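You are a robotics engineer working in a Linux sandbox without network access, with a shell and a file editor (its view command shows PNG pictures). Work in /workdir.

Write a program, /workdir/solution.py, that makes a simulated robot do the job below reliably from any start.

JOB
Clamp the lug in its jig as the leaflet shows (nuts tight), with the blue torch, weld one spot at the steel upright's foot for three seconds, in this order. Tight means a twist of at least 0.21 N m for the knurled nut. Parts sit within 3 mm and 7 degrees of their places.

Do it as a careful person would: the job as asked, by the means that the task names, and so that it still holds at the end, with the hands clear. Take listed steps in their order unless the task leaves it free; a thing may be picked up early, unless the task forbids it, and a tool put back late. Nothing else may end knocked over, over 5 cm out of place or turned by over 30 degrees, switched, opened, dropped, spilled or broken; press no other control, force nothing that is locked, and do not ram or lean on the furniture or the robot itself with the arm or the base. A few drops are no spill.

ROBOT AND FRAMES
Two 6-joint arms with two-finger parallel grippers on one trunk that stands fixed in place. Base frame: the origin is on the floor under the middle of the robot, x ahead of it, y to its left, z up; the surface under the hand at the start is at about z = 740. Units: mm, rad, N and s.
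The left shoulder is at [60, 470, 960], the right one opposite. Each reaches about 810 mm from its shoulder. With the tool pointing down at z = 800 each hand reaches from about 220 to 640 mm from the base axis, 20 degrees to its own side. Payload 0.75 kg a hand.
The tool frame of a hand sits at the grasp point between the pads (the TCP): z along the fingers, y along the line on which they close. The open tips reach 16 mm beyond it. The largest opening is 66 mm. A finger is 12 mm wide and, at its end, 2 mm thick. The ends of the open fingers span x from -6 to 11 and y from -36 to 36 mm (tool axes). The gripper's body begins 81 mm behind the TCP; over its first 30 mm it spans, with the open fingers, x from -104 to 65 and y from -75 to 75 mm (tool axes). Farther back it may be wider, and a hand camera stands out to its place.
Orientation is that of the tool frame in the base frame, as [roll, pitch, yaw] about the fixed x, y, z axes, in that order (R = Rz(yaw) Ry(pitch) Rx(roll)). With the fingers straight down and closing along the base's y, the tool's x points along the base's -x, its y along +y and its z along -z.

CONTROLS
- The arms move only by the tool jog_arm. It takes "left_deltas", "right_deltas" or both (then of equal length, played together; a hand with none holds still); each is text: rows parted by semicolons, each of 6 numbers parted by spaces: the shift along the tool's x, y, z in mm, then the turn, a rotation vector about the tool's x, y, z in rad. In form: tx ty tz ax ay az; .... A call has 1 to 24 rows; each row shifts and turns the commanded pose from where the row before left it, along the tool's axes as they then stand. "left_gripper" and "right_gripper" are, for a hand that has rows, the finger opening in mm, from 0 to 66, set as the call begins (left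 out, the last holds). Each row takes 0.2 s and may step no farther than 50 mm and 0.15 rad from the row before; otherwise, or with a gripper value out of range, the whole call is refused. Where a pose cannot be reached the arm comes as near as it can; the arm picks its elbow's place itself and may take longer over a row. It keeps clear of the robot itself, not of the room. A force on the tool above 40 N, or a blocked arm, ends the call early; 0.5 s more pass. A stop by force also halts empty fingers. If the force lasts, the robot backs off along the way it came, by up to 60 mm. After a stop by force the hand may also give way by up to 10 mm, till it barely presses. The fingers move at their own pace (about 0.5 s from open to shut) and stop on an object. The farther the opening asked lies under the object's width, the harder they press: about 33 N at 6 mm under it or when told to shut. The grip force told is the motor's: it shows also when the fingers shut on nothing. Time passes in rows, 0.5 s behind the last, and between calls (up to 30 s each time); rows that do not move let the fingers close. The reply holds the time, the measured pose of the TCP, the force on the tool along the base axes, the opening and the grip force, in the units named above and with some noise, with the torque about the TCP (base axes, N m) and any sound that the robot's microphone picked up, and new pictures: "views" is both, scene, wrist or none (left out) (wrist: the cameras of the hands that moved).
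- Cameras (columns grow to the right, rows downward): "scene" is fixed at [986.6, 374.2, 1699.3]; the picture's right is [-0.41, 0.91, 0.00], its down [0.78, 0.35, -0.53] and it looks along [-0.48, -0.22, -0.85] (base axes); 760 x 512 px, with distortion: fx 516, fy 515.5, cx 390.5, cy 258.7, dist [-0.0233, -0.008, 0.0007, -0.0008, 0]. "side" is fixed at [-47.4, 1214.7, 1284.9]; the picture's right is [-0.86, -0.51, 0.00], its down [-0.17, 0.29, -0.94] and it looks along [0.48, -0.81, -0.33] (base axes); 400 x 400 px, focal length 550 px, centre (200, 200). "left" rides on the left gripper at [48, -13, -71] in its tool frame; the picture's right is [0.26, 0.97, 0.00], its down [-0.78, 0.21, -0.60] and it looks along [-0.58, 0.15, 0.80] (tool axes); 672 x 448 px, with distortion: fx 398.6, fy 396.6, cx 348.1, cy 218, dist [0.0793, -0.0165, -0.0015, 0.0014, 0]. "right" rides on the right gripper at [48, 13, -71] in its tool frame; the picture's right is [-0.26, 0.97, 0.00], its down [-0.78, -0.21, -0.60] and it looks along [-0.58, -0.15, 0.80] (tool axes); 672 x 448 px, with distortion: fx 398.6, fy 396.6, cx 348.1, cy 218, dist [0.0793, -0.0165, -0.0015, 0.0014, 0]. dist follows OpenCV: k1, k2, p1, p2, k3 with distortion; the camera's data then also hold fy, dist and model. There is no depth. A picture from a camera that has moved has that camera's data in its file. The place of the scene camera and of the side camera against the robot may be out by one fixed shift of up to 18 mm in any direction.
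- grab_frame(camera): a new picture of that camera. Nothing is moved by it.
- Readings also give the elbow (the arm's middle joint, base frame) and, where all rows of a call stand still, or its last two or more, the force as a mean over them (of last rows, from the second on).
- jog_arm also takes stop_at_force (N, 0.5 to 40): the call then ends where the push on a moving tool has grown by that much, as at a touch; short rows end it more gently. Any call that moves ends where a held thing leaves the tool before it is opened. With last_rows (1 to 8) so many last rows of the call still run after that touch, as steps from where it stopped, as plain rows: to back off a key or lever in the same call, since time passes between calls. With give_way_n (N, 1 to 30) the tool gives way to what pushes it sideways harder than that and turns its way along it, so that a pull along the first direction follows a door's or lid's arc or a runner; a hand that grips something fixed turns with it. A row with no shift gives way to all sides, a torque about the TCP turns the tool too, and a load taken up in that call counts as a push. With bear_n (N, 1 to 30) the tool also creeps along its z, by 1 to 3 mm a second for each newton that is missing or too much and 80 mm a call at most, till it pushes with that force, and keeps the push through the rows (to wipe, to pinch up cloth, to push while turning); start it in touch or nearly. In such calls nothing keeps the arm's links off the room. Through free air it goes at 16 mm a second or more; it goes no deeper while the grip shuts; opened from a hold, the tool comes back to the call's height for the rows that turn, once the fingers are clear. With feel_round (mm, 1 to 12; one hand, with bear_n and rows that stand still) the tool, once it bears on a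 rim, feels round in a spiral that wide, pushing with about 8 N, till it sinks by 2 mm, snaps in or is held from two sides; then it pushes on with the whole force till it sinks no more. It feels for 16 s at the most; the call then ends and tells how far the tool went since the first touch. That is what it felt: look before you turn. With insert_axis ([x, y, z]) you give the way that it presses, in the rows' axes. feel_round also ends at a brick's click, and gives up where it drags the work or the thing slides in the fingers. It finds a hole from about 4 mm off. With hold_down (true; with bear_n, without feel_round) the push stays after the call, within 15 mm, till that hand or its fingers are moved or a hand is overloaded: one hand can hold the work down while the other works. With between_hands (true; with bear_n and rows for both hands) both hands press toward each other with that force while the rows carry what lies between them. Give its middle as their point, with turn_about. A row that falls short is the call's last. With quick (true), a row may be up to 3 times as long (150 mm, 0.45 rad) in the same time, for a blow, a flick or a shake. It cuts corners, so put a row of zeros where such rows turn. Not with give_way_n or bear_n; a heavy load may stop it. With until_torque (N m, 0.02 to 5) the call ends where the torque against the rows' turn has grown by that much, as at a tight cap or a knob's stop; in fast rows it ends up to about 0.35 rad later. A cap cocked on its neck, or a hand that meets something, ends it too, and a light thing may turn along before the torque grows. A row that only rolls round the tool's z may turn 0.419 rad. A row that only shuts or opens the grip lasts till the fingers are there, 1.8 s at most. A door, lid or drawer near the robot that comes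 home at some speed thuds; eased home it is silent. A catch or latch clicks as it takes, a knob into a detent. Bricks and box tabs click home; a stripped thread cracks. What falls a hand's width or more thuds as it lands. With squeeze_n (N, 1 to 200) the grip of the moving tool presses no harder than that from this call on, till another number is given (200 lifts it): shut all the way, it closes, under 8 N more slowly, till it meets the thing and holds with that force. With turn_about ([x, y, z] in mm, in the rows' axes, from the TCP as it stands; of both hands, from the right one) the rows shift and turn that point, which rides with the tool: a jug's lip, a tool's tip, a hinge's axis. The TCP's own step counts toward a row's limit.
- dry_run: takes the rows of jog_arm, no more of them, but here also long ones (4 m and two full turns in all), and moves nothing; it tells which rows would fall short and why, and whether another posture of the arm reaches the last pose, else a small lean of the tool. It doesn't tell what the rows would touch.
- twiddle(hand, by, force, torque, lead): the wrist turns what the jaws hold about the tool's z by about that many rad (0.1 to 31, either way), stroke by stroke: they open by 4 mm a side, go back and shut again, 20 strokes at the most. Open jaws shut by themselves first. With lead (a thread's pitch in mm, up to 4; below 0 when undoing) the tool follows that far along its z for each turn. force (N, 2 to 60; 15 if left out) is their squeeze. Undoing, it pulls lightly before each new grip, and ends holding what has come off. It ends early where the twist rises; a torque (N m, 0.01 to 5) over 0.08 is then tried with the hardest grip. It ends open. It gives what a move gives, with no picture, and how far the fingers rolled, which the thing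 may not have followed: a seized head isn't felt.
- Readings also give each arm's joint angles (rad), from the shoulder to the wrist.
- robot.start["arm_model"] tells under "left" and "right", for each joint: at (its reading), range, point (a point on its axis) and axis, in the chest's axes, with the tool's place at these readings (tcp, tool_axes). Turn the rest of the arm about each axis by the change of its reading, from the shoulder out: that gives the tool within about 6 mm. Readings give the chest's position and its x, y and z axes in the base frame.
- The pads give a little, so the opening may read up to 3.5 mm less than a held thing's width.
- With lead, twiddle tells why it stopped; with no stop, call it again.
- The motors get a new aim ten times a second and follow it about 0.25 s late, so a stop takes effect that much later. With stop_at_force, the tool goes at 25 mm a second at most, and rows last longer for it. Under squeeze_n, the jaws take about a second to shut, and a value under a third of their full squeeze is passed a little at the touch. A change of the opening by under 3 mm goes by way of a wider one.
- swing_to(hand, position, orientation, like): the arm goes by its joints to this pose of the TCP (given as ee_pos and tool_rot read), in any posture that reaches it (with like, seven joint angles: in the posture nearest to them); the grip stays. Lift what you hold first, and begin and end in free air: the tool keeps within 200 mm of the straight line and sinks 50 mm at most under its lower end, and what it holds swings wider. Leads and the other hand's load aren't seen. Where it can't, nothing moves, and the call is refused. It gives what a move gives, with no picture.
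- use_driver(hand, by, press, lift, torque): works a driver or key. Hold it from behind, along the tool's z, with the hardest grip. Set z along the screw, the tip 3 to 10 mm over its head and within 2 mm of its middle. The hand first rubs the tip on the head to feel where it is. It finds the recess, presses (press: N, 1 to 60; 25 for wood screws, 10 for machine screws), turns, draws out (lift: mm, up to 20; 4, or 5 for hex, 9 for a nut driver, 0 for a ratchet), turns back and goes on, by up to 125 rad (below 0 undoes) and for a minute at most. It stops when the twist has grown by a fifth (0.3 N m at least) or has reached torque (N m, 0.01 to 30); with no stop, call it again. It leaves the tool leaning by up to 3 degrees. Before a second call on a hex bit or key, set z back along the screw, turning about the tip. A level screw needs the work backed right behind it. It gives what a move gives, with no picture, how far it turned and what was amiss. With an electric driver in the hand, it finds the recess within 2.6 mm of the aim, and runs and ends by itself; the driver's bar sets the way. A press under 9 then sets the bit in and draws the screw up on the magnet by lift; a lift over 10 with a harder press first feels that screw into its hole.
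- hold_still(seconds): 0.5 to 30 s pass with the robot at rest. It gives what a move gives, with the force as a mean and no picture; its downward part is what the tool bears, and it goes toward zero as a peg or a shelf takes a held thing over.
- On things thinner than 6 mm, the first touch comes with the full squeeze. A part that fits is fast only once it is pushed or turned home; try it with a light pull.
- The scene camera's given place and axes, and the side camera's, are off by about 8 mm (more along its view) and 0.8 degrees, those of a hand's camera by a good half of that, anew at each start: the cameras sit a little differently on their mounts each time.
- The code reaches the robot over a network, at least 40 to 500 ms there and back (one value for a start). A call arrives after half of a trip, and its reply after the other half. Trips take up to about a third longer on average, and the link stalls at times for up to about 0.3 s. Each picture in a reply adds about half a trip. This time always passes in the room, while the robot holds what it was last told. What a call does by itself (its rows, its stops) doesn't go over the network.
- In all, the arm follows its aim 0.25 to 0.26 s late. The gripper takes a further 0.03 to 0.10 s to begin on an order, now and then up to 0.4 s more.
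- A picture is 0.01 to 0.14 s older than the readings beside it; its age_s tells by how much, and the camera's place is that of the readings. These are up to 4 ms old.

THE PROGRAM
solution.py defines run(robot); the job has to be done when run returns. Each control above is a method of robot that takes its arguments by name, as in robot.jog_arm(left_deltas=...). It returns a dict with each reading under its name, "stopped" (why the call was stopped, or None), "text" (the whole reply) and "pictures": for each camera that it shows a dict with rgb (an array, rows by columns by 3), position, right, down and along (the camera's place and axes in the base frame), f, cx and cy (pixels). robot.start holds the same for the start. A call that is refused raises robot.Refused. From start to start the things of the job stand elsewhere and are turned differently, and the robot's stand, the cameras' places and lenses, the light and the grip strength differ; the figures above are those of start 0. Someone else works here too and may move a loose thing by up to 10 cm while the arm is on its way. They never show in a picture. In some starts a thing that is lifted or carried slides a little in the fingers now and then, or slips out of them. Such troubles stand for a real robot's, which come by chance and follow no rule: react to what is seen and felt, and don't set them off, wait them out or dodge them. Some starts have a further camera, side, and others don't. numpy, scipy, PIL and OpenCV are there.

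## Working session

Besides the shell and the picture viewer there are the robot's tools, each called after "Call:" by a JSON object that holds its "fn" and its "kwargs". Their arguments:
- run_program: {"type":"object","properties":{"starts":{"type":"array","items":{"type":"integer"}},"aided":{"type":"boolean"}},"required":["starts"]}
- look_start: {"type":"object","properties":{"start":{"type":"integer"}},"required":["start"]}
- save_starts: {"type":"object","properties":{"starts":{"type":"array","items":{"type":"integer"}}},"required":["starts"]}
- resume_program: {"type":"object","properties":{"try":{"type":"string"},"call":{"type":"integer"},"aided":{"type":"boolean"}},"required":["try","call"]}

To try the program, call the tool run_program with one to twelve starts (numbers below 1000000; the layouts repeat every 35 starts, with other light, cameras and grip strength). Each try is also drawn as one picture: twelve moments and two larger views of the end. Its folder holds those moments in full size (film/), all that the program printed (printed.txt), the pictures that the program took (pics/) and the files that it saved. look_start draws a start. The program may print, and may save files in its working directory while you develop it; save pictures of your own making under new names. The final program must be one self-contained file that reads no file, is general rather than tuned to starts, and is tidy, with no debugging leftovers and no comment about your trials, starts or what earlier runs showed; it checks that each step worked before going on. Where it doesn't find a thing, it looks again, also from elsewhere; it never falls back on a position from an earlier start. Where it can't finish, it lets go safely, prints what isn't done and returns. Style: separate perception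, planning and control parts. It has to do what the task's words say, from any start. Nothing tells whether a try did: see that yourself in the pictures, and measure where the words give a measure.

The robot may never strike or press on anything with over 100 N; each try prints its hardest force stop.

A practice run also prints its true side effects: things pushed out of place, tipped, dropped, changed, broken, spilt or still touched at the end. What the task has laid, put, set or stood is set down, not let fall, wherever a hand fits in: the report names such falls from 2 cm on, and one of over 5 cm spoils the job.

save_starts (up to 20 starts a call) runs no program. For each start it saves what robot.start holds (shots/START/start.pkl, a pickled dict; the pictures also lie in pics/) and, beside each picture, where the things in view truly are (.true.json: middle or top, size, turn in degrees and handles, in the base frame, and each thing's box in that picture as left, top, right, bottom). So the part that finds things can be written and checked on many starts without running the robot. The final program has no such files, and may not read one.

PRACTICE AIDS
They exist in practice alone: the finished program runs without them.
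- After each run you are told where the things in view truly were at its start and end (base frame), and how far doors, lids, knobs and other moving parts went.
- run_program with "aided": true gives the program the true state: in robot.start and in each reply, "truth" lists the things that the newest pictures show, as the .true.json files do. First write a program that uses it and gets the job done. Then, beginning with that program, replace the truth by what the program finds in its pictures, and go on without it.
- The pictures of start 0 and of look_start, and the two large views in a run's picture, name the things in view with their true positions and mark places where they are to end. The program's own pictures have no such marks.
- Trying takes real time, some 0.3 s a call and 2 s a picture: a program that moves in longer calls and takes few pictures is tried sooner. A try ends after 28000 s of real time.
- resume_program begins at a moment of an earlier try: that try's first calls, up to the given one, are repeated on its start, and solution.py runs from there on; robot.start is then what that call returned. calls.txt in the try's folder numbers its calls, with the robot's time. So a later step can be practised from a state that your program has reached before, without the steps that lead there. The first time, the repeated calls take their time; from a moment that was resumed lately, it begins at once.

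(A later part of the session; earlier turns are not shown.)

```bash
cd /workdir; cat src/j_job.py
```

```text
# ======================================================================================
# Control: the job
# ======================================================================================

LIGHT, HARD = 8, 200  # squeezes in N; the hard one leaves the grip its whole strength
TIGHT = 0.21  # N m
PITCH = 1.25  # of the studs' thread
WELD_SECONDS = 3.3  # with a margin for a gripper that begins late


class Job:
    def __init__(self, robot):
        self.robot, self.arms = robot, [Arm(robot, "left"), Arm(robot, "right")]
        self.bench = Bench()
        self.planner = Planner(self.bench, self.arms)
        self.at_work, self.taken_at = None, np.zeros(3)  # the thing that a hand last went for, and where
        self.before = None  # the overview from before the step
        self.welded = False

    def other(self, arm):
        return self.arms[arm is self.arms[0]]

    def travel(self, arm, posture, **options):
        arm.swing(*self.planner.route(arm, posture), **options)

    def rest(self, arm):
        if min(np.abs(arm.wanted - posture).max() for posture in (REST, ASIDE)) > 0.02:
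            self.travel(arm, REST)

    def views(self, *arms):
        views = {arm: arm.view() for arm in arms}
        for arm, view in views.items():
            other = self.other(arm)
            if apart(arm.tool, other.tool)[0] < 350:
                mask_hand(view, other.tool, other.gap, HAND_HULLS)
        return views

    def look_from(self, arm, posture):
        self.rest(self.other(arm))
        self.travel(arm, posture, opening=OPEN)
        return arm.view()

    # ---- Looking around

    def find_jig(self):
        """Put the world's origin under the jig."""
        for point, arm in itertools.product([(20, -20, 0), (20, -160, 0), (20, 120, 0), (120, 0, 0)], self.arms[::-1]):
            posture = self.planner.overlook(arm, np.array(point), 370)
            tool = None if posture is None else self.bench.find_jig(self.look_from(arm, posture))
            if tool is not None:
                offset = (arm.tool - tool)[:3, 3] * [1, 1, 0]
                for each in self.arms:
                    each.calibration.origin += offset
                return
        raise Trouble("the jig was not found")

    def calibrate(self, arm):
        for _ in range(10):
            self.bench.watch({arm: self.look_from(arm, self.planner.lesson(arm))}, [self.bench.jig])
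            if len(arm.calibration.sightings) == 5:
                note("terms", np.degrees(arm.calibration.terms[:8]), arm.calibration.terms[8:], arm.mount[:3, 3])  #DBG
                return
        raise Trouble(f"the {arm.hand} camera does not make out the jig")

    def overview(self):
        """The scene camera's view, with both arms drawn back."""
        for arm in self.arms:
            self.rest(arm)
        self.arms[0].swing(ASIDE)
        picture = self.robot.grab_frame(camera="scene")["pictures"]["scene"]
        return View(picture, Frame(np.eye(4)), pose(-self.arms[0].calibration.origin) @ camera_pose(picture))

    def examine(self, thing, clues):
        """Look from three sides for a thing that may be near some points. Tells whether it is."""
        thing.rest_at(pose(clues.mean(0) - thing.middle) @ thing.place)
        arm = self.arms[bool(thing.middle[1] + self.arms[0].calibration.origin[1] < 0)]
        views = [self.look_from(arm, posture) for posture in self.planner.around(arm, thing)]
        return bool(views) and self.bench.examine(views, thing, clues)

    def look_for(self, sets, point, distance, fallen):
        """Look down on a point and strike off the sets that show. Gives the points where others were only glimpsed."""
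        arm, glimpses = self.arms[bool(point[1] < 0)], []
        posture = self.planner.overlook(arm, np.r_[point[:2], 0], distance)
        if sets and posture is not None:
            view = self.look_from(arm, posture)
            for members in list(sets):
                share = self.bench.spot(view, members, fallen)
                if share and (self.examine(members[0], members[0].middle[None]) if fallen else share > 0.55):
                    self.bench.things += members
                    sets.remove(members)
                elif share and not fallen:
                    glimpses.append(members[0].middle)
        return glimpses

    def search(self, sets, points, fallen=False):
        """Look down on points, one after the other, till each set of things is found."""
        self.bench.things, self.bench.surveyed = self.bench.besides(*sum(sets, [])), False
        for distance, point in itertools.product((250, 300) if fallen else (330, 260), points):
            for glimpse in self.look_for(sets, point, distance, fallen):
                self.look_for(sets, glimpse, 250, fallen)
            if not sets:
                return
        raise Trouble("not found: " + ", ".join(members[0].kind.name for members in sets), attempts=2)

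    def survey(self):
        self.find_jig()
        for arm, side, kinds in ((self.arms[1], -1, (TORCH, NUT, NUT)), (self.arms[0], 1, (BOARD, CLAMP, CLAMP))):
            self.calibrate(arm)
            self.search([new_set(kind) for kind in kinds], sweep(side))
        self.bench.surveyed = True

    def find_again(self, thing):
        """Find out where a thing is now and how it lies, and where the board is if it stood on that."""
        company = [other for other in self.bench.set_of(thing) if other is not thing]
        if company and company[0].kind is BOARD:
            self.search([company], sweep_from(company[0].middle))
        rested = thing.middle if self.bench.borne(thing) else self.taken_at
        likely, now = (rested + thing.middle) / 2, self.overview()
        balls = np.vstack([arm_balls(arm, arm.q, OPEN) for arm in self.arms])
        patches = self.bench.changes(self.before, now, balls, thing.shape.radius) + [(1.2, rested[None])]
        patches.sort(key=lambda patch: (np.linalg.norm(patch[1].mean(0) - likely) + 200) / patch[0])
        note("PATCHES", likely, [(round(float(s), 1), *p.mean(0)[:2].round().tolist()) for s, p in patches], versus(thing))  #DBG
        self.bench.surveyed = False
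        if not any(self.examine(thing, points) for _, points in patches[:5]):
            self.search([[thing]], sweep_from(likely), fallen=True)
        self.bench.surveyed = True

    # ---- Taking and setting down

    def take(self, move):
        arm, thing, kind = move.arm, move.thing, move.thing.kind
        self.at_work, self.taken_at, planned = thing, thing.middle, thing.place
        width, approach = move.pinch.width, move.grasp @ skew(move.askew, move.toward)
        view = self.look_from(arm, within_reach(arm, shift(z=30) @ backed(planned @ approach, 70)))
        if not self.bench.locate(view, thing, 12) or apart(planned, thing.place)[1] > 25:
            raise Trouble(f"the {kind.name} has moved")
        arm.glide(backed(thing.place @ approach, 35))
        if not self.bench.locate(arm.view(), thing, 4) or apart(planned, thing.place)[1] > 25:
            raise Trouble(f"the {kind.name} has moved")
        tool = thing.place @ approach
        arm.glide(backed(tool, 22), pace=4, opening=opening_for(move.pinch, move.askew))
        arm.settle(backed(tool, 16), 1.2)
        arm.glide(backed(tool, 3), pace=3)
        arm.settle(tool, 0.8)
        miss = to_step(inv(arm.tool @ pose(PAD)) @ tool @ pose(PAD))
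        if np.linalg.norm(miss[:3]) > 5.5:
            raise Trouble(f"the hand does not get down to the {kind.name}")
        arm.grip(0, squeeze_n=HARD)
        note("gripped", arm.gap, deg(miss))  #DBG
        if not 0.8 * width - 2.5 < arm.gap < 1.05 * width + 2.2 + move.askew / 4:
            raise Trouble(f"the fingers missed the {kind.name}")
        arm.held, arm.held_gap = thing, min(arm.gap, width)
        arm.hold = pose(PAD) @ from_step(miss * [1, 0, 1, 0, 1, 0]) @ inv(move.grasp @ pose(PAD))
        arm.glide(shift(z=kind.entry + 16) @ tool, pace=3, free=False)

    def sight(self, arms, anchors, learn=True):
        """Look at what the first arm holds. Gives the tool's pose on it, as that arm has to be told it here."""
        arm, thing, views = arms[0], arms[0].held, self.views(*arms)
        if not shown(self.bench.watch(views, anchors, learn=learn), thing, least=0.52):
            self.bench.refit_hold(views, arm)
            if not shown(self.bench.watch(views, anchors, learn=False), thing, least=0.4):
                raise Trouble(f"the {thing.kind.name} does not show in the fingers")
        seen = pose(thing.place[:3, 3], (arm.tool @ arm.hold)[:3, :3])
        return inv(seen) @ arm.tool

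    def bring(self, move, above, aside=0.0, watched=False):
        """Carry what the arm holds to above its goal, and get the other arm to look on. Gives the arms that look."""
        arm, helper, kind = move.arm, self.other(move.arm), move.thing.kind
        tool = move.goal @ inv(arm.hold)
        self.travel(arm, within_reach(arm, shift(0, aside, above + 45) @ tool))
        arm.glide(shift(0, aside, above + 18) @ tool, pace=8)
        arm.glide(shift(0, aside, above) @ tool, pace=5)
        if watched:
            posture = self.planner.viewpoint(helper, arm, [tool, arm.tool, backed(tool, 35)],
                                             Thing(kind, Frame(shift(z=kind.entry) @ move.goal)))
            if posture is not None:
                self.travel(helper, posture, opening=OPEN)
                return [arm, helper]
        return [arm]

    def sink(self, arms, anchors, goal, entry, depth):
        """Steer the held thing down by sight till it is at `depth` or gets no farther. Gives its offset then."""
        arm, waits, pressed, expected = arms[0], 0, 0.0, np.inf
        for _ in range(16):
            self.sight(arms, anchors, learn=False)
            offset = (arm.held.place - goal)[:3, 3]
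            sideways, height = -offset[:2].clip(-3, 3), offset[2]
            pressed = pressed + height - expected if height < entry + 1.5 else 0.0
            pressed = max(0.0, pressed, (arm.tool - arm.calibration.tool(arm.wanted))[2, 3] - 3)
            note("      SINK", deg(mismatch(goal, arm.held.place)), "pressed %.1f" % pressed, waits, "q1 %.3f" % arm.q[1])  #DBG
            if height < depth + 0.6 or pressed > 5:
                break
            if height > entry + 4:
                down = 0.7 * (height - entry - 1)
            elif height > entry - 1.5 and np.linalg.norm(sideways) > (0.5 + 0.1 * waits if entry else 3) and waits < 5:
                down, waits = 0.0, waits + 1
            else:
                down = min(3.5 if height > entry - 2 else 7, height - depth + 1.5, 7.5 - pressed)
            if arm.steer(0.8 * sideways, down):
                break
            expected = height - down
        return offset

    def lower(self, arms, anchors, goal, entry=0.0, caught=2.5, depth=0.0, aside=0.0):
        """Bring the held thing down onto its goal, which meets it at `entry` and guides it from `caught` on."""
        arm = arms[0]
        for aim in np.vstack([np.zeros((2, 2)), circle(0, 0, 1.2, 4)]):
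            for hover in (shift(0, 0.8 * aside, entry + 14), shift(0, 0.3 * aside, entry + 7)):
                tool = goal @ self.sight(arms, anchors)
                if clearance(shift(z=caught) @ tool, arm.gap, self.bench.besides(arm.held)) < -2:
                    raise Trouble(f"the {arm.held.kind.name} has slid too far in the fingers")
                arm.glide(hover @ tool, pace=3)
            x, y, z = self.sink(arms, anchors, shift(*aim) @ goal, entry, depth)
            if z < caught and np.hypot(x, y) < (1.9 if entry else 5):
                return
            lifts = [shift(-x, aside - y, max(z, entry) + height - z) for height in (10, 26)]
            arm.glide(shift(z=max(3, entry - z)) @ arm.tool, *(lifts @ arm.tool), pace=3, free=False)
        raise Trouble(f"the {arm.held.kind.name} does not go down onto its place")

    def lay_down(self, move):
        """Set the held thing down on the table: by sight if it is held as planned."""
        arm, thing = move.arm, move.thing
        arms = self.bring(move, 25)
        if move.pinch:
            self.lower(arms, self.bench.fixed, move.goal)
        else:
            arm.glide(shift(z=-1) @ move.goal @ inv(arm.hold), pace=2, free=False)
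        arm.let_go()
        thing.rest_at(move.goal)
        if not self.bench.locate(arm.view(), thing, 8, SURE):
            self.find_again(thing)

    def insert(self, move):
        """Put the held thing on its seat, let go, and see that it rests there."""
        arm, thing, kind = move.arm, move.thing, move.thing.kind
        arms, seat = self.bring(move, kind.entry + 25, kind.aside, True), canted(move.goal, kind, -move.cant)
        self.lower(arms, self.bench.fixed, move.goal, kind.entry, kind.caught + move.cant / 7, kind.depth, kind.aside)
        if move.cant:
            arm.right_up(5 + move.cant / 5)
            thing.rest_at(seat)
        x, y, z = thing.place[:3, 3]
        if kind is NUT:
            self.rest(self.other(arm))
            self.start_thread(arm, shift(x, y, z))
            arms = [arm]
        arm.let_go()
        thing.rest_at(pose((x, y, z if kind is NUT else seat[2, 3]), seat[:3, :3]))
        if not self.bench.confirm(self.views(*arms), thing, seat):
            raise Trouble(f"the {kind.name} does not rest on its seat")
        self.rest(self.other(arm))

    def install(self, kind, seat, whim):
        """Take one step toward having a part of this kind fixed on the seat. Tells whether it is."""
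        for thing in self.bench.loose(kind):
            if thing.sits_on(seat):
                if kind is NUT:
                    checkpoint("on_stud", self)  #DBG
                    self.screw_down(thing, seat, whim)
                self.bench.fix(thing, seat)
                return True
        move = self.planner.next_move(self.bench.loose(kind), seat, whim)
        note("MOVE", kind.name, move.arm.hand, "final" if move.final else six(move.goal), "%.1f" % move.cost, "pinch", kind.pinches.index(move.pinch), "askew", move.askew, describe(move.thing.place @ move.grasp), "->", describe(move.goal @ move.grasp))  #DBG
        self.take(move)
        checkpoint("taken", self)  #DBG
        (self.insert if move.final else self.lay_down)(move)
        return False

    def inspect(self, whim):
        """Look again at the parts that merely stand in slots. They count as loose till they are installed anew."""
        arm, parts = self.arms[0], [thing for thing in self.bench.things if thing.kind in (UPRIGHT, GUSSET)]
        self.bench.fixed = [thing for thing in self.bench.fixed if thing not in parts]
        views = {arm: self.look_from(arm, self.planner.side_view(arm, (-0.6, 1, 1), whim))}
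        for thing in parts:
            if not self.bench.confirm(views, thing, thing.place):
                self.find_again(thing)
        return True

    # ---- The nuts

    def start_thread(self, arm, axis):
        """Turn a nut that has just been put on its stud as far as the hand gets."""
        tools = axis @ shift(z=-1.5) @ rz(-np.arange(0, 121, STROKE_STEP)) @ inv(axis) @ arm.tool
        room = clearance(tools, opening_for(NUT.pinches[0]), self.bench.besides(arm.held))
        good = (arm.calibration.margin(tools) > 0.04) & (room > 1)
        count = np.argmin(np.r_[True, good[1:], False])
        arm.follow([arm.calibration.joints(tool) for tool in tools[:count]], free=False)
        note("started", 6 * count, arm.gap, arm.force, arm.moment)  #DBG

    def nut_height(self, arm, nut, seat):
        """Measure how high a nut on its stud is above its seat."""
        x, y, _ = nut.place[:3, 3]
        if not shown(self.bench.watch(self.views(arm), self.bench.fixed, nut), nut):
            raise Trouble("the nut does not show on its stud")
        nut.rest_at(shift(x, y, max(nut.place[2, 3], seat[2, 3])))
        return nut.place[2, 3] - seat[2, 3]

    @staticmethod
    def stroke(arm, nut, grasps, squeeze, legs=1):
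        """Take the hand round the nut and, open, back again. Gives the twist (N m) that it read after each leg."""
        arm.settle(nut.place @ grasps[0], 1.5)
        postures, twists = [arm.calibration.joints(nut.place @ grasp) for grasp in grasps], []
        if squeeze:
            arm.grip(0, rows=3, squeeze_n=squeeze)
        if arm.gap < NUT.pinches[0].width - 6:
            raise Trouble("the fingers missed the nut")
        for leg in np.array_split(postures[1:], legs):
            arm.follow(leg, free=not squeeze)
            twists.append((arm.moment + np.cross(arm.force, arm.tool[:3, :3] @ PAD) / 1000)[2])
        note("stroke %s at %.2f gap %.1f" % (squeeze, nut.place[2, 3] - 40, arm.gap), "twist", np.array(twists), "grip", REC.last[arm.hand + "_finger_force"], versus(nut))  #DBG
        arm.follow(postures[-1:] * 2 + postures[::-1], opening=opening_for(NUT.pinches[0]))
        return np.array(twists)

    def run_down(self, arm, nut, seat, grasps):
        """Turn a nut with long strokes, a good way farther than it seems to need. The light grip slips once it is down."""
        advance = PITCH * STROKE_STEP * (len(grasps) - 1) / 360
        x, y, _ = nut.place[:3, 3]
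        heights = np.arange(self.nut_height(arm, nut, seat), -2, -advance)
        arm.glide(nut.place @ grasps[0], pace=3)
        for height in heights:
            nut.rest_at(shift(x, y, seat[2, 3] + max(0, height)))
            self.stroke(arm, nut, grasps, LIGHT)
        if self.nut_height(arm, nut, seat) > 2:
            raise Trouble("the nut does not run down its stud")

    def tighten(self, arm, nut, grasps):
        """Turn a nut with short, hard strokes, till several of them have met more twist than is asked for."""
        grasps = grasps[max(0, len(grasps) // 2 - 2):][:5]
        stroke = functools.partial(self.stroke, arm, nut, grasps, legs=len(grasps) - 1)
        arm.glide(nut.place @ grasps[0])
        idle, firm = (stroke(0) + stroke(0)) / 2, 0
        for _ in range(24):
            firm += max(stroke(HARD) - idle) > TIGHT
            if firm == 4:
                break
        if not firm:
            raise Trouble("the nut does not get tight")

    def screw_down(self, nut, seat, whim):
        self.at_work = nut
        nut.rest_at(shift(*seat[:2, 3], nut.place[2, 3]))
        arm, grasps = self.planner.strokes(nut, whim)
        note("STROKES", arm.hand, len(grasps), describe(grasps[0]), describe(grasps[-1]))  #DBG
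        self.rest(self.other(arm))
        self.travel(arm, within_reach(arm, shift(z=45) @ nut.place @ grasps[0]), opening=opening_for(NUT.pinches[0]))
        arm.glide(shift(z=22) @ nut.place @ grasps[0], pace=6)
        self.run_down(arm, nut, seat, grasps)
        checkpoint("run_down", self)  #DBG
        self.tighten(arm, nut, grasps)
        arm.let_go()
        arm.anchor()

    # ---- The weld

    def aim(self, arms, goal):
        """Shift the torch by sight till its nozzle is where it is in the goal."""
        arm, torch = arms[0], arms[0].held
        for mm in (12, 5, 1.5, 0, 0, 0):
            self.sight(arms, self.bench.fixed)
            note("nozzle", apply(arm.held.place, NOZZLE[:3, 3]) - CORNER, "turned %.1f" % apart(torch.place, goal)[1])  #DBG
            if apart(torch.place, goal)[1] > 12:
                raise Trouble("the torch turns in the fingers")
            miss = mismatch(torch.place @ NOZZLE, goal @ NOZZLE)[:3]
            if np.all(abs(miss) < (4, 2, 2)):
                break
            arm.glide(pose(miss + (0, -mm, mm)) @ arm.tool, pace=2)

    @staticmethod
    def squeeze_trigger(arm):
        """Hold the trigger down for the weld's time. The fingers shut and open equally late after their orders."""
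        arm.grip(50, rows=1)
        before = arm.time
        arm.grip(50, rows=1)
        began, overhead = arm.time, min(arm.time - before - ROW, 1.2)
        try:
            arm.grip(0, rows=2, squeeze_n=HARD)
            down = "click" in arm.heard or -3 < arm.gap - TORCH.pinches[0].width < 3.5
            note("trigger", arm.time - began, arm.gap, arm.heard)  #DBG
            if down:
                arm.grip(0, rows=max(1, round((began + WELD_SECONDS - arm.time - overhead) / ROW)))
            note("held", arm.time - began)  #DBG
        finally:
            arm.grip(OPEN, rows=1)
        return down

    def tack(self, move):
        """Weld the spot: one hand holds the torch at the corner, and the other squeezes its trigger."""
        arm, other, torch = move.arm, self.other(move.arm), move.thing
        self.bring(move, 85, -40)
        for height in (50, 25):
            self.sight([arm], self.bench.fixed)
            note("pivot", six(move.grasp @ arm.hold))  #DBG
            move, squeeze = self.planner.weld(torch)
            note("WELD again", round(move.cost, 2), ypr(move.goal), (move.goal @ NOZZLE)[:3, 2], squeeze[:3, 1:3].T.ravel())  #DBG
            arm.glide(shift(0, -25, height) @ move.goal @ move.grasp, pace=5)
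        self.travel(other, within_reach(other, backed(move.goal @ squeeze, 110)), opening=OPEN)
        lookout = other.wanted
        try:
            self.aim([arm, other], move.goal)
            for distance in (45, 0):
                other.glide(backed(torch.place @ squeeze, distance), pace=6)
                self.sight([arm, other], self.bench.fixed)
            other.settle(torch.place @ squeeze, 1)
            note("nozzle", apply(arm.held.place, NOZZLE[:3, 3]) - CORNER)  #DBG
            checkpoint("aimed", self)  #DBG
            if abs(np.linalg.norm((torch.place @ NOZZLE)[:3, 3] - CORNER) - STANDOFF) > 5.5:
                raise Trouble("the nozzle is not at the corner")
            self.welded = self.squeeze_trigger(other)
            if not self.welded:
                raise Trouble("the trigger did not go down")
        finally:
            if other.wanted is not lookout:
                other.glide(backed(other.tool, 70), free=False)
                other.swing(lookout)
            self.rest(other)
        arm.glide(shift(0, -20, 40) @ arm.tool)

    def hang_up(self, arm):
        """Put the torch back in its stand. It goes there high up, which lifts its hose clear of the forks."""
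        torch, (stand,) = arm.held, self.bench.loose(STAND)
        move = Move(0, arm, torch, goal=stand.place @ CRADLE)
        arm.swing(within_reach(arm, shift(z=290 - torch.place[2, 3]) @ arm.tool),
                  within_reach(arm, shift(20, -20, 190) @ move.goal @ inv(arm.hold)))
        self.lower(self.bring(move, 45, watched=True), [stand], move.goal, caught=6, depth=2)
        if apart(torch.place, move.goal)[1] > 5:
            raise Trouble("the torch does not go down into its stand")
        arm.glide(shift(z=-2) @ move.goal @ inv(arm.hold), pace=2, free=False)
        arm.let_go()
        torch.rest_at(move.goal)
        if not self.bench.locate(arm.view(), torch, 5):
            raise Trouble("the torch does not rest in its stand")

    def check_bead(self, whim):
        """Look for the bead, from a second side if need be. Without one, the spot counts as not welded."""
        arm = self.arms[1]
        for way in ((-0.3, -1, 1), (0.3, -1, 1.4)):
            view = self.look_from(arm, self.planner.side_view(arm, way, whim))
            self.bench.watch({arm: view}, self.bench.fixed)
            if self.bench.bead(view):
                return True
        self.welded = False
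        raise Trouble("no bead shows at the corner")

    def weld(self, whim):
        """Take one step toward the spot being welded and the torch being back. Tells whether they are."""
        (torch,), (stand,) = self.bench.loose(TORCH), self.bench.loose(STAND)
        if not self.welded:
            move, _ = self.planner.weld(torch, whim)
            note("WELD", round(move.cost, 2), ypr(move.goal), (move.goal @ NOZZLE)[:3, 2], describe(move.grasp))  #DBG
            self.take(move)
            self.tack(move)
        elif max(apart(torch.place, stand.place @ CRADLE)) < 20:
            return self.check_bead(whim)
        else:
            move = self.planner.next_move([torch], stand.place @ CRADLE, whim)
            self.take(move)
        self.hang_up(move.arm)
        return False

    # ---- The whole

    def free_hands(self, anywhere=False):
        """Get the empty hands clear of the things, and set down what a hand still holds."""
        for arm in sorted(self.arms, key=lambda arm: arm.held is not None):
            arm.anchor()
            if arm.held:
                arm.swing(within_reach(arm, shift(z=35) @ arm.tool), free=False)
                if arm.held.kind is TORCH and not anywhere:
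                    self.hang_up(arm)
                else:
                    self.lay_down(self.planner.put_aside(arm))
            elif arm.tool[2, 3] < TALLEST:
                arm.let_go()
            self.rest(arm)

    def persist(self, step):
        """Repeat a step till it tells that it is done. After a trouble, clear up and look what is where."""
        self.before, self.at_work, troubles, upset = self.overview(), None, [], False
        for _ in range(24):
            try:
                if upset:
                    self.free_hands()
                    if self.at_work:
                        self.find_again(self.at_work)
                    self.at_work, upset = None, False
                    checkpoint("recovered", self)  #DBG
                if step(whim=0.3 * len(troubles)):
                    return
            except Trouble as trouble:
                note("TROUBLE", trouble); checkpoint("trouble", self)  #DBG
                troubles.append(str(trouble))
                upset = True
                if troubles.count(str(trouble)) >= trouble.attempts or len(troubles) > 9:
                    raise
        raise Trouble("the attempts lead nowhere")

    def steps(self):
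        """The job's steps in their order, each with its name."""
        fitting = [(f"tighten a {kind.name}" if kind is NUT else f"seat a {kind.name}",
                    functools.partial(self.install, kind, seat)) for kind, seat in LEAFLET]
        refitting = [(f"re{name} if it has shifted", step) for name, step in fitting[-3:]]
        return fitting + [("look the parts over", self.inspect), *refitting,
                          ("weld the spot and put the torch back", self.weld)]
```

```bash
cd /workdir; cat src/g_plan.py
```

```text
# ======================================================================================
# Planning: hand poses and the room around them
# ======================================================================================

OPEN = 66.0
STANDOFF = 13.0  # from the nozzle to the corner
LEANS = np.array([0, 10, 20, 28, 35, 41, 45, 49, 55, 62, 70, 80, 90])
STROKE_STEP = 6  # degrees between the poses of a hand that turns a nut
REST = np.array([0.0, -0.12, 2.0, 0.0, 1.26, 0.0])  # an arm drawn back before its own shoulder
ASIDE = REST + [0.7, 0, 0, 0, 0, 0]  # the left arm, out of the scene camera's sight of the parts
MOVE_COST = 1.5  # of taking a thing and setting it down, on top of the strain at both ends


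class Trouble(Exception):
    """A step that did not work, and how many attempts it is worth."""

    def __init__(self, what, attempts=5):
        super().__init__(what)
        self.attempts = attempts


def hand_at(heading, lean, flipped):
    """The tool pose that pinches at the origin, its fingers leaning from straight down toward a heading.

    A flipped hand has its camera on the heading's side.
    """
    return rz(heading) @ ry(180 - lean) @ rz(180 * flipped) @ pose(-PAD)


# The tool's poses on the torch: of the hand that holds it, and of the one that squeezes its trigger from the side.
HOLDS = np.array([TORCH.pinches[0].frame @ hand_at(0, lean, flipped) for lean in (0, 15, 30) for flipped in (0, 1)])
SQUEEZES = np.array([shift(4, 0, 1) @ rx(cant) @ rz(heading) @ rx(90) @ hand_at(0, 90, flipped)
                     for heading in range(-130, -69, 15) for cant in (0, 6, 12) for flipped in (0, 1)])


def backed(tools, mm):
    return tools @ shift(z=-mm)


def opening_for(pinch, askew=0):
    return min(OPEN, pinch.width + pinch.spare + askew / 3)


@functools.cache
def grasps_of(kind):
    """The tool's poses on a thing, and the pinch of each."""
    grasps = [(pinch.frame @ hand_at(0, lean, flipped), pinch) for pinch in kind.pinches
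              for lean in np.union1d(LEANS, -LEANS) if abs(lean) <= pinch.lean for flipped in (0, 1)]
    return [np.array(column) for column in zip(*grasps)]


def tools_on(kind, places):
    """The tool's pose for each place of a thing, each of its twins and each grasp."""
    return (places[:, None] @ np.array(kind.twins))[:, :, None] @ grasps_of(kind)[0]


def hand_points(gap):
    """Points on the outside of a hand, in the tool frame."""
    finger = [np.linspace(FINGER[a], FINGER[b], 9) for a, b in FINGER_LINES[1:2] + FINGER_LINES[3:5]]
    finger += [[(25, 8, -49), (25, 28, -49), (-30, 8, -63), (-30, 30, -63)]]
    half = np.vstack([np.vstack(finger) + [0, gap / 2, 0], HAND_BODY, RAIL_END])
    return np.vstack([half, half * [1, -1, 1]])


def leeway(local):
    """How much nearer than they are points of the hand count: the more, the farther they are from the fingertips."""
    return 0.06 * np.linalg.norm((local - PAD)[:, ::2], axis=1)


def above_table(tools):
    local = hand_points(0)
    return (tools[..., 2, :3] @ local.T - leeway(local)).min(-1) + tools[..., 2, 3]


def clearance(tools, gap, things):
    """For each tool pose, the room between the hand and the table, the things or the work area's bounds."""
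    local = hand_points(gap)
    points = apply_each(tools, local)
    x, y, z = np.moveaxis(points, -1, 0)
    tips = apply_each(tools, PAD[None])
    far_bound = np.maximum(140, tips[..., 0] + 60 - 0.5 * tips[..., 2].clip(50)) + 0.3 * z
    near_bound = WORK_AREA[0, 0] - (z - 120).clip(0, 100)
    room = np.min([z, room_at(points, things), y - WORK_AREA[0, 1], far_bound - x, x - near_bound], 0)
    return (room - leeway(local)).min(-1)


def arm_balls(arm, postures, gap):
    """Balls (x, y, z, radius) that hold the hand and the forearm, for each posture."""
    finger = np.array([(3, 2, 10, 8), (2, 6, -10, 14), (0, 13, -35, 22), (0, 20, -62, 30)]) + [0, gap / 2, 0, 0]
    half = np.vstack([finger, (-5, 45, -100, 35)])
    local = np.vstack([half, half * [1, -1, 1, 1], (52, 0, -82, 30), (-82, 0, -112, 42)]
                      + [(0, 0, z, 45) for z in (-110, -155, -200)])
    tools, elbows = arm.calibration.limbs(postures)
    hand = apply_each(tools, local[:, :3])
    forearm = hand[..., -1:, :] + (elbows[..., None, :] - hand[..., -1:, :]) * np.linspace(0.2, 1, 5)[:, None]
    centres = np.concatenate([hand, forearm], -2)
    return np.concatenate([centres, np.r_[local[:, 3], [42] * 5][:, None] + 0 * centres[..., :1]], -1)


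def room_between(a, b):
    """The room between two sets of balls."""
    a, b = a[..., :, None, :], b[..., None, :, :]
    return (np.linalg.norm(a[..., :3] - b[..., :3], axis=-1) - a[..., 3] - b[..., 3]).min((-1, -2))


def within_reach(arm, tool):
    """The posture for a tool pose, drawn in toward the shoulder where the elbow would be nearly straight."""
    tools, elbow = arm.calibration.limbs(arm.calibration.rough_joints(tool)[0])
    inward = unit((elbow - backed(tools, arm.chain.links[2])[:3, 3]) * [1, 1, 0])
    postures = arm.calibration.rough_joints(np.array([pose(inward * mm) @ tool for mm in range(0, 200, 5)]))[0]
    return postures[np.argmax((postures[:, 2] > 0.42) & (postures[:, 1] < Chain.LEAN))].clip(Chain.LOW, Chain.HIGH)


def eye_poses(arm, target, elevations, distances, things=(), floor=TALLEST):
    """Tool poses from which an arm's camera sees a point: the poses, their postures and the joints' margins."""
    tools = []
    for azimuth, elevation, distance, flipped in itertools.product(range(0, 360, 15), elevations, distances, (0, 1)):
        tool = hand_at(azimuth + 180, 90 - elevation + (22 if flipped else -22), flipped)
        tool[:3, 3] = target + apply(rz(azimuth) @ ry(-elevation), (distance, 0, 0)) - tool[:3, :3] @ arm.mount[:3, 3]
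        tools.append(tool)
    postures, margins = arm.calibration.rough_joints(tools := np.array(tools))
    good = (margins > 0.12) & (abs(postures[:, 3]) < 1.75) & (apply_each(tools, hand_points(OPEN))[..., 2].min(1) > floor)
    good[good] = clearance(tools[good], OPEN, things) > 20
    return tools[good], postures[good], margins[good]


# ======================================================================================
# Planning: the steps of the job
# ======================================================================================

@dataclass
class Move:
    """One arm takes a thing with a grasp (the tool's pose on it) and sets it down at a goal."""
    cost: float
    arm: object = None
    thing: Thing = None
    grasp: np.ndarray = None
    pinch: Pinch = None
    goal: np.ndarray = None
    final: bool = False
    askew: float = 0.0  # by how many degrees the fingers come askew; they turn the thing square as they shut
    toward: float = 0.0  # which way they are askew
    cant: float = 0.0  # by how many degrees the goal is canted against the seat


def skew(degrees, toward):
    return pose(PAD) @ ry(toward) @ rx(degrees) @ ry(-toward) @ pose(-PAD)


def canted(place, kind, degrees):
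    """A place with the thing tipped toward the robot about its lower end."""
    pivot = pose(apply(place, (0, 0, -kind.entry)))
    return pivot @ ry(-degrees) @ inv(pivot) @ place


def best(moves):
    return min(moves, key=lambda move: move.cost, default=Move(np.inf))


def strain(arm, tools, rise):
    """How hard it is for an arm to work at each tool pose, to come down on it from `rise`, and to see what it does."""
    margin = arm.calibration.margin(tools)
    near = tools[margin > 0]
    margin[margin > 0] = arm.calibration.margin(near, backed(near, 35), shift(z=rise) @ near)
    level_gaze = 1 + tools[..., 2, :3] @ arm.mount[:3, 2]
    return np.where(margin > 0, 0.1 / (margin.clip(0, 0.3) + 0.02) + 0.25 * level_gaze + abs(tools[..., 2, 1]), np.inf)


def cheapest_way(strains, costs):
    """The way of a thing from place 0 to place 1, given the strain of each grasp (columns) at each place (rows).

    Gives its cost, its places and its first grasp.
    """
    left = np.where(np.arange(len(strains)) == 1, 0, np.inf)
    for _ in range(5):
        onward = strains + left[:, None]
        totals = strains + onward.min(0) + costs
        left = np.minimum(left, totals.min(1))
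    way = [0]
    while way[-1] != 1 and left[0] < np.inf:
        way.append(onward[:, totals[way[-1]].argmin()].argmin())
    return left[0], way, totals[0].argmin()


def weld_places():
    """The torch's poses with its nozzle pointing into the corner, and how awkward each is.

    The farther a torch is both swung and rolled, the more it tends to turn in the fingers.
    """
    yaws, pitches, rolls = np.mgrid[20:161:5, -5:31:5, -50:51:5].reshape(3, -1)
    places = rz(yaws) @ ry(pitches) @ rx(rolls) @ pose(-NOZZLE[:3, 3])
    aims = places[:, :3, :3] @ NOZZLE[:3, 2]
    places = pose(CORNER - STANDOFF * unit(aims + unit([0, 1, -1]))) @ places
    along, across = abs(aims[:, 0]), abs(bearing(aims.T[1:]) + 45)
    costs = 0.4 * along + 0.012 * across + abs((90 - yaws) * np.sin(np.radians(rolls))) / 25
    apt = (along < 0.5) & (across < 14)
    return places[apt], costs[apt]


class Planner:
    def __init__(self, bench, arms):
        self.bench, self.arms = bench, arms

    def route(self, arm, end):
        """The postures on an arm's way to another: up, over the things, and down."""
        ends = arm.calibration.limbs(np.array([arm.wanted, end]))[0]
        local = hand_points(OPEN)
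        if arm.held:
            local = np.vstack([local, apply(arm.hold, arm.held.shape.corners)])
        lowest = apply_each(ends, local)[..., 2].min(1)
        for height in range(70, 260, 20):
            stops = [within_reach(arm, shift(z=height - low) @ tool) if low < height else q
                     for low, tool, q in zip(lowest, ends, (arm.wanted, end))]
            points = apply_each(arm.calibration.limbs(np.linspace(*stops, 20))[0], local)
            if np.all(points[..., 2] > self.bench.skyline(points, arm.held) + 30):
                break
        return stops + [end]

    def overlook(self, arm, target, distance):
        """A posture from which the arm looks down on a point as steeply as it can, if there is one."""
        tools, postures, margins = eye_poses(arm, target, (88, 75, 62, 50), (distance,))
        steepness = (apply_each(tools, arm.mount[None, :3, 3])[:, 0, 2] - target[2]) / distance
        scores = steepness + 0.3 * margins.clip(0, 0.3) - 0.04 * np.abs(postures - arm.q).sum(1)
        return postures[scores.argmax()] if len(scores) else None

    def around(self, arm, thing):
        """Three postures from which the arm sees a thing from different sides, the steepest last."""
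        distances = max(170, 1.8 * thing.shape.radius) + np.array([0, 40, 90])
        tools, postures, _ = eye_poses(arm, thing.middle, (80, 60, 42), distances, self.bench.things, 50)
        if not len(tools):
            return []
        cameras = apply_each(tools, arm.mount[None, :3, 3])[:, 0]
        hidden = [any(t.hides(camera, thing.middle[None]) for t in self.bench.besides(thing)) for camera in cameras]
        ways, costs = unit(cameras - thing.middle), np.linalg.norm(cameras - thing.middle, axis=1) / 400 + hidden
        chosen = [np.argmin(costs - ways[:, 2])]
        for _ in range(2):
            chosen.append(np.argmin(costs + (ways @ ways[chosen].T).max(1)))
        return postures[chosen[::-1]]

    def side_view(self, arm, way, whim=0.0):
        """A posture from which the arm sees the upright, with its camera lying a given way from it."""
        tools, postures, _ = eye_poses(arm, CORNER + [0, 10, 15], (35, 45, 55), (190, 220), self.bench.things, 80)
        ways = unit(apply_each(tools, arm.mount[None, :3, 3])[:, 0] - CORNER)
        return postures[np.argmax(ways @ unit(way) + CHANCE.uniform(0, whim, len(ways)))]

    def lesson(self, arm):
        """The posture from which a sighting of the jig would teach the arm's calibration most."""
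        sure = bool(arm.calibration.sightings)
        _, postures, margins = eye_poses(arm, (0, 0, JIG_TOP), (80, 68, 56, 45), (230, 260) if sure else (300,))
        postures = postures[margins > min(0.25, np.median(margins))]
        doubts = np.array([arm.calibration.doubt(q) for q in postures]) @ [1, 3] * sure
        return postures[np.argmax(np.log(doubts + 1) - 0.12 * np.abs(postures - arm.q).sum(1))]

    def viewpoint(self, helper, worker, tools, target):
        """A posture from which the helper sees `target`, a thing, while the worker takes the poses `tools`.

        It should look from the worker's side, as the worker's own camera can't.
        """
        side = tools[0][:3, 0 if abs(tools[0][2, 1]) > 0.7 else 1]
        things = self.bench.besides(worker.held) + [target]
        points = apply(target.place, target.shape.edges[::1 + len(target.shape.edges) // 60, :3] * [1, 1, 0.6])
        middle = target.place[:3, 3]
        eyes, postures, margins = eye_poses(helper, middle, (25, 38, 52), (190, 240, 300), things, 0)
        busy = arm_balls(worker, worker.calibration.rough_joints(np.array(tools))[0], OPEN).reshape(-1, 4)
        cameras = apply_each(eyes, helper.mount[None, :3, 3])[:, 0]
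        distances = np.linalg.norm(cameras - middle, axis=1)
        scores = (0.5 + np.abs(unit(cameras - middle) @ side)) * (190 / distances) * (0.7 + margins.clip(0, 0.3))
        options = []
        for k in np.argsort(-scores):
            if len(options) < 25 and room_between(arm_balls(helper, postures[k], OPEN), busy) > 25:
                stops = [helper.wanted] + self.route(helper, postures[k])
                way = np.vstack([np.linspace(a, b, 6) for a, b in itertools.pairwise(stops)])
                if room_between(arm_balls(helper, way, OPEN), busy).min() > 20:
                    free = hand_blocks(cameras[k], points - cameras[k], tools[0], OPEN, HAND_HULLS) > 1
                    for thing in self.bench.besides(worker.held):
                        free &= ~thing.hides(cameras[k], points)
                    options.append((scores[k] * free.mean() ** 2, k))
        return postures[max(options)[1]] if options else None

    def _strains(self, kind, tools, things=None, taking=False, askew=0, cant=0):
        """Both arms' strain for each grasp (the last axis); with `things`, also that of a tight fit between them."""
        apt = (tools[..., 2, 2] < -0.4) & (abs(tools[..., 2, 1]) < (0.7 if taking else 0.1 + np.radians(cant)))
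        apt |= (tools[..., 2, 2] < 0.05) & [pinch.level for pinch in grasps_of(kind)[1]]
        apt[apt] = above_table(tools[apt]) > -2 * taking
        strains = np.full(apt.shape + (2,), np.inf, np.float32)
        strains[apt] = np.stack([strain(arm, tools[apt], kind.entry + 25) for arm in self.arms], -1)
        for pinch in kind.pinches if things else ():
            apt = np.isfinite(strains.min(-1)) & (grasps_of(kind)[1] == pinch)
            path = np.array([tools[apt], backed(tools[apt], 25), backed(tools[apt], 50), shift(z=25) @ tools[apt]])
            room = np.minimum(clearance(tools[apt], pinch.width, things),
                              clearance(path, opening_for(pinch, askew), things).min(0))[:, None]
            squeeze = 0.15 * (2.5 - room).clip(0) - 2 * room.clip(None, 0)
            strains[apt] += np.where(room > (-2 if taking else -0.5), squeeze, np.inf)
        return np.concatenate([strains[..., 0], strains[..., 1]], -1)

    def _taking_strains(self, thing, askew):
        """The strains of taking a thing with the fingers askew, and which way they best are so."""
        kind, ways = thing.kind, np.arange(0, 360 if askew else 1, 15)
        square, widths = tools_on(kind, thing.place[None]), np.array([pinch.width for pinch in grasps_of(kind)[1]])
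        tools = square @ skew(askew, ways)[:, None, None]
        misses = (abs(tools - square)[..., 2, 1] * widths > 4) | (np.sin(np.radians(askew)) * widths > 15)
        strains = self._strains(kind, tools, self.bench.besides(thing), True, askew) + askew / 15
        strains[np.tile(misses, 2)] = np.inf
        return strains.min(0), ways[strains.argmin(0)]

    def _seating_strains(self, thing, seat):
        """The strains of seating a thing, and how far it is canted to bring the seat within reach."""
        kind, others, options = thing.kind, self.bench.besides(thing), {}
        for cant in np.arange(0, kind.cant + 1, 1.5):
            seats = shift(z=cant / 3) @ canted(seat, kind, cant) @ rz([0, -40] if kind is NUT else [0])
            options[cant] = 2 * self._strains(kind, tools_on(kind, seats), others, cant=cant).max(0)
            if options[cant].min() < 6:
                break
        cant = min(options, key=lambda cant: options[cant].min() + cant)
        return options[cant], cant

    def _free_spots(self, thing, rests):
        """Poses in which a thing could rest on the table beside the jig."""
        cells = np.moveaxis(np.mgrid[-400:400:4, -400:400:4, 8:60:20], 0, -1)
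        free = (room_at(cells, self.bench.besides(thing)) > 9).all(-1) & (cells[..., 0, 0] > TABLE_EDGE + 10)
        spots = pose(CHANCE.uniform((-140, -200, 0), (80, 300, 0), (20000, 3))) @ rz(CHANCE.uniform(0, 360, 20000))
        spots = spots @ CHANCE.choice(np.array([thing.shape.resting(rest) for rest in rests]), len(spots))
        for point in itertools.product(*np.linspace(thing.shape.corners.min(0), thing.shape.corners.max(0), 6).T):
            spots = spots[free[tuple(np.round(apply_each(spots, np.array([point]))[:, 0, :2].T / 4 + 100).astype(int))]]
        return spots[:int(2000 * len(rests) / len(thing.kind.twins) ** 0.6)]

    def _first_move(self, thing, seat, spots, whim, askew=0):
        """The first move of the cheapest way to the seat, which may lead over the spots."""
        kind, others = thing.kind, self.bench.besides(thing)
        grasps, pinches = grasps_of(kind)
        taking, towards = self._taking_strains(thing, askew)
        if taking.min() == np.inf:
            return Move(np.inf)
        seating, cant = self._seating_strains(thing, seat)
        places, checked = np.array([thing.place, canted(seat, kind, cant), *spots]), {0: taking, 1: seating}
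        strains = np.vstack([self._strains(kind, tools_on(kind, places[k:k + 50])).min(1)
                             for k in range(0, len(places), 50)])
        costs = np.tile([pinch.cost for pinch in pinches], 2) + MOVE_COST + CHANCE.uniform(0, whim, 2 * len(grasps))
        while True:
            strains += 0.01  # the longer it takes, the less is hoped of the spots whose room isn't checked yet
            strains[list(checked)] = [row.min(0) for row in checked.values()]
            cost, way, choice = cheapest_way(strains, costs)
            if cost == np.inf or len(checked) > 300:
                return Move(np.inf)
            if set(way) <= set(checked):
                break
            for k in set(way) - set(checked):
                checked[k] = self._strains(kind, tools_on(kind, places[k:k + 1]), others)[0]
        here, there = (checked[k][:, choice].argmin() for k in way[:2])
        goal = places[way[1]] @ kind.twins[there] @ inv(kind.twins[here])
        side, k = divmod(choice, len(grasps))
        return Move(cost, self.arms[side], thing, kind.twins[here] @ grasps[k], pinches[k], goal, way[1] == 1,
                    askew, towards[here, choice], cant)

    def put_aside(self, arm):
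        """The move that sets the held thing down nearby: on one of its faces if the hand can, else as it hangs."""
        thing, kind, grasp = arm.held, arm.held.kind, inv(arm.hold)
        rests = [rest @ twin for rest in kind.rests for twin in kind.twins]
        for attitude in (max(rests, key=lambda rest: rest[2, :3] @ thing.place[2, :3]), thing.place):
            spots = self._free_spots(thing, [attitude])[:600]
            costs = strain(arm, spots @ grasp, 40) + np.linalg.norm((spots - thing.place)[:, :3, 3], axis=1) / 500
            costs -= clearance(shift(z=3) @ spots @ grasp, OPEN, self.bench.besides(thing)).clip(None, 0)
            if costs.min() < 6:
                break
        for k in np.flatnonzero(costs < np.inf):
            costs[k] += self._strains(kind, tools_on(kind, spots[k] @ rz([-30, 30]))).min((1, 2)).mean().clip(0, 3)
        return Move(costs.min(), arm, thing, goal=spots[costs.argmin()])

    def next_move(self, things, seat, whim):
        """How to bring one of the things to the seat, or else to a spot from where that is easier.

        Up to `whim` is added at random to the cost of each grasp, so that one that failed isn't tried for ever.
        """
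        kind = things[0].kind
        move = best(self._first_move(thing, seat, [], whim) for thing in things)
        for bearable, rests, skews in (6, kind.rests[:1], [0]), (16, kind.rests, [0]), (23, kind.rests, [15, 28, 40]):
            if move.cost > bearable:
                move = best([move] + [self._first_move(thing, seat, self._free_spots(thing, rests), whim, askew)
                                      for thing in things for askew in skews])
        if move.cost == np.inf:
            raise Trouble(f"no hand can bring the {kind.name} to its seat")
        return move

    def strokes(self, nut, whim):
        """The arm, and the hand's poses on the nut, for the longest clockwise stroke; higher up with a `whim`."""
        options, headings = [], np.arange(360, -360, -STROKE_STEP)
        for arm, lean, flipped in itertools.product(self.arms, LEANS[LEANS < 60], (0, 1)):
            grasps = shift(z=min(12, 8.5 + 5 * whim)) @ hand_at(headings, lean, flipped)
            tools = shift(*nut.place[:2, 3], PLATE_TOP + 12) @ grasps
            postures, margins = arm.calibration.rough_joints(tools)
            good = (margins > 0.07) & (np.abs(postures - np.roll(postures, 1, 0)).max(1) < 0.4)
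            good &= clearance(tools, opening_for(NUT.pinches[0]), self.bench.besides(nut)) > 1.5
            for run in np.split(np.arange(len(headings)), np.flatnonzero(~good)):
                spare = max(0, len(run) - 26) // 2
                options.append((min(len(run) - 2, 24) * (1 - lean / 110), arm, grasps[run[1 + spare:len(run) - spare]]))
        score, arm, grasps = max(options, key=lambda option: option[0])
        if score < 1:
            raise Trouble("no hand can turn the nut")
        return arm, grasps

    def _weld_at(self, place, torch, holder, holds):
        """The easiest way for the hands to work the torch at a place: its move, and the pose on its trigger."""
        other, (pinch,) = self.arms[holder is self.arms[0]], TORCH.pinches
        holding, squeezing = place @ holds, place @ SQUEEZES
        reach = np.minimum(holder.calibration.margin(holding, shift(0, -25, 25) @ holding)[:, None],
                           other.calibration.margin(squeezing, backed(squeezing, 70)))
        if not np.any(reach > 0.05):
            return Move(np.inf), None
        balls = [arm_balls(arm, arm.calibration.rough_joints(tools)[0], gap)
                 for arm, tools, gap in ((holder, holding, pinch.width), (other, squeezing, OPEN))]
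        room = np.minimum(room_between(balls[0][:, None], balls[1][None]) / 14,
                          clearance(squeezing, OPEN, self.bench.besides(torch)) / 25)
        ease = np.minimum(reach / 0.25, room).clip(None, 1)
        costs = np.where(ease > 0.2, 1 - ease + 0.1 * SQUEEZES[:, 0, 0] + abs(SQUEEZES[:, 1, 1]), np.inf)
        i, j = np.unravel_index(costs.argmin(), costs.shape)
        return Move(costs[i, j], holder, torch, holds[i], pinch, place), SQUEEZES[j]

    def weld(self, torch, whim=0.0):
        """The move that aims the torch at the corner, and the other hand's pose on the torch's trigger.

        A torch that is in a hand already keeps its grasp and, as far as it can, its attitude.
        """
        places, costs = weld_places()
        holders = {arm: inv(arm.hold)[None] for arm in self.arms if arm.held is torch}
        if holders:
            costs = 0.3 * costs + 2 * np.linalg.norm(mismatch(torch.place, places)[:, 3:], axis=1)
        else:
            holders = {arm: HOLDS[arm.calibration.margin(torch.place @ HOLDS) > 0.08] for arm in self.arms}
        costs = costs + CHANCE.uniform(0, whim, len(costs))
        chosen = Move(np.inf), None
        for k, holder in itertools.product(np.argsort(costs), holders):
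            if costs[k] < chosen[0].cost and len(holders[holder]):
                move, squeeze = self._weld_at(places[k], torch, holder, holders[holder])
                move.cost += costs[k]
                chosen = min(chosen, (move, squeeze), key=lambda option: option[0].cost)
        if chosen[0].cost == np.inf:
            raise Trouble("the hands can't work the torch at the corner")
        return chosen


def sweep(side):
    """Points that cover the work area, those on one side (the sign of y) first."""
    half = [(-20, 190), (-20, 430), (-130, 480), (-130, 300), (-130, 130), (120, 130), (120, 300), (120, 480)]
    return [(x, y * side) for x, y in half] + [(0, 0)] + [(x, -y * side) for x, y in half]


def sweep_from(point):
    """A point, others around it, and then the whole work area."""
    return [point[:2], *circle(*point[:2], 150, 4), *sorted(sweep(1), key=lambda xy: np.linalg.norm(xy - point[:2]))]
```

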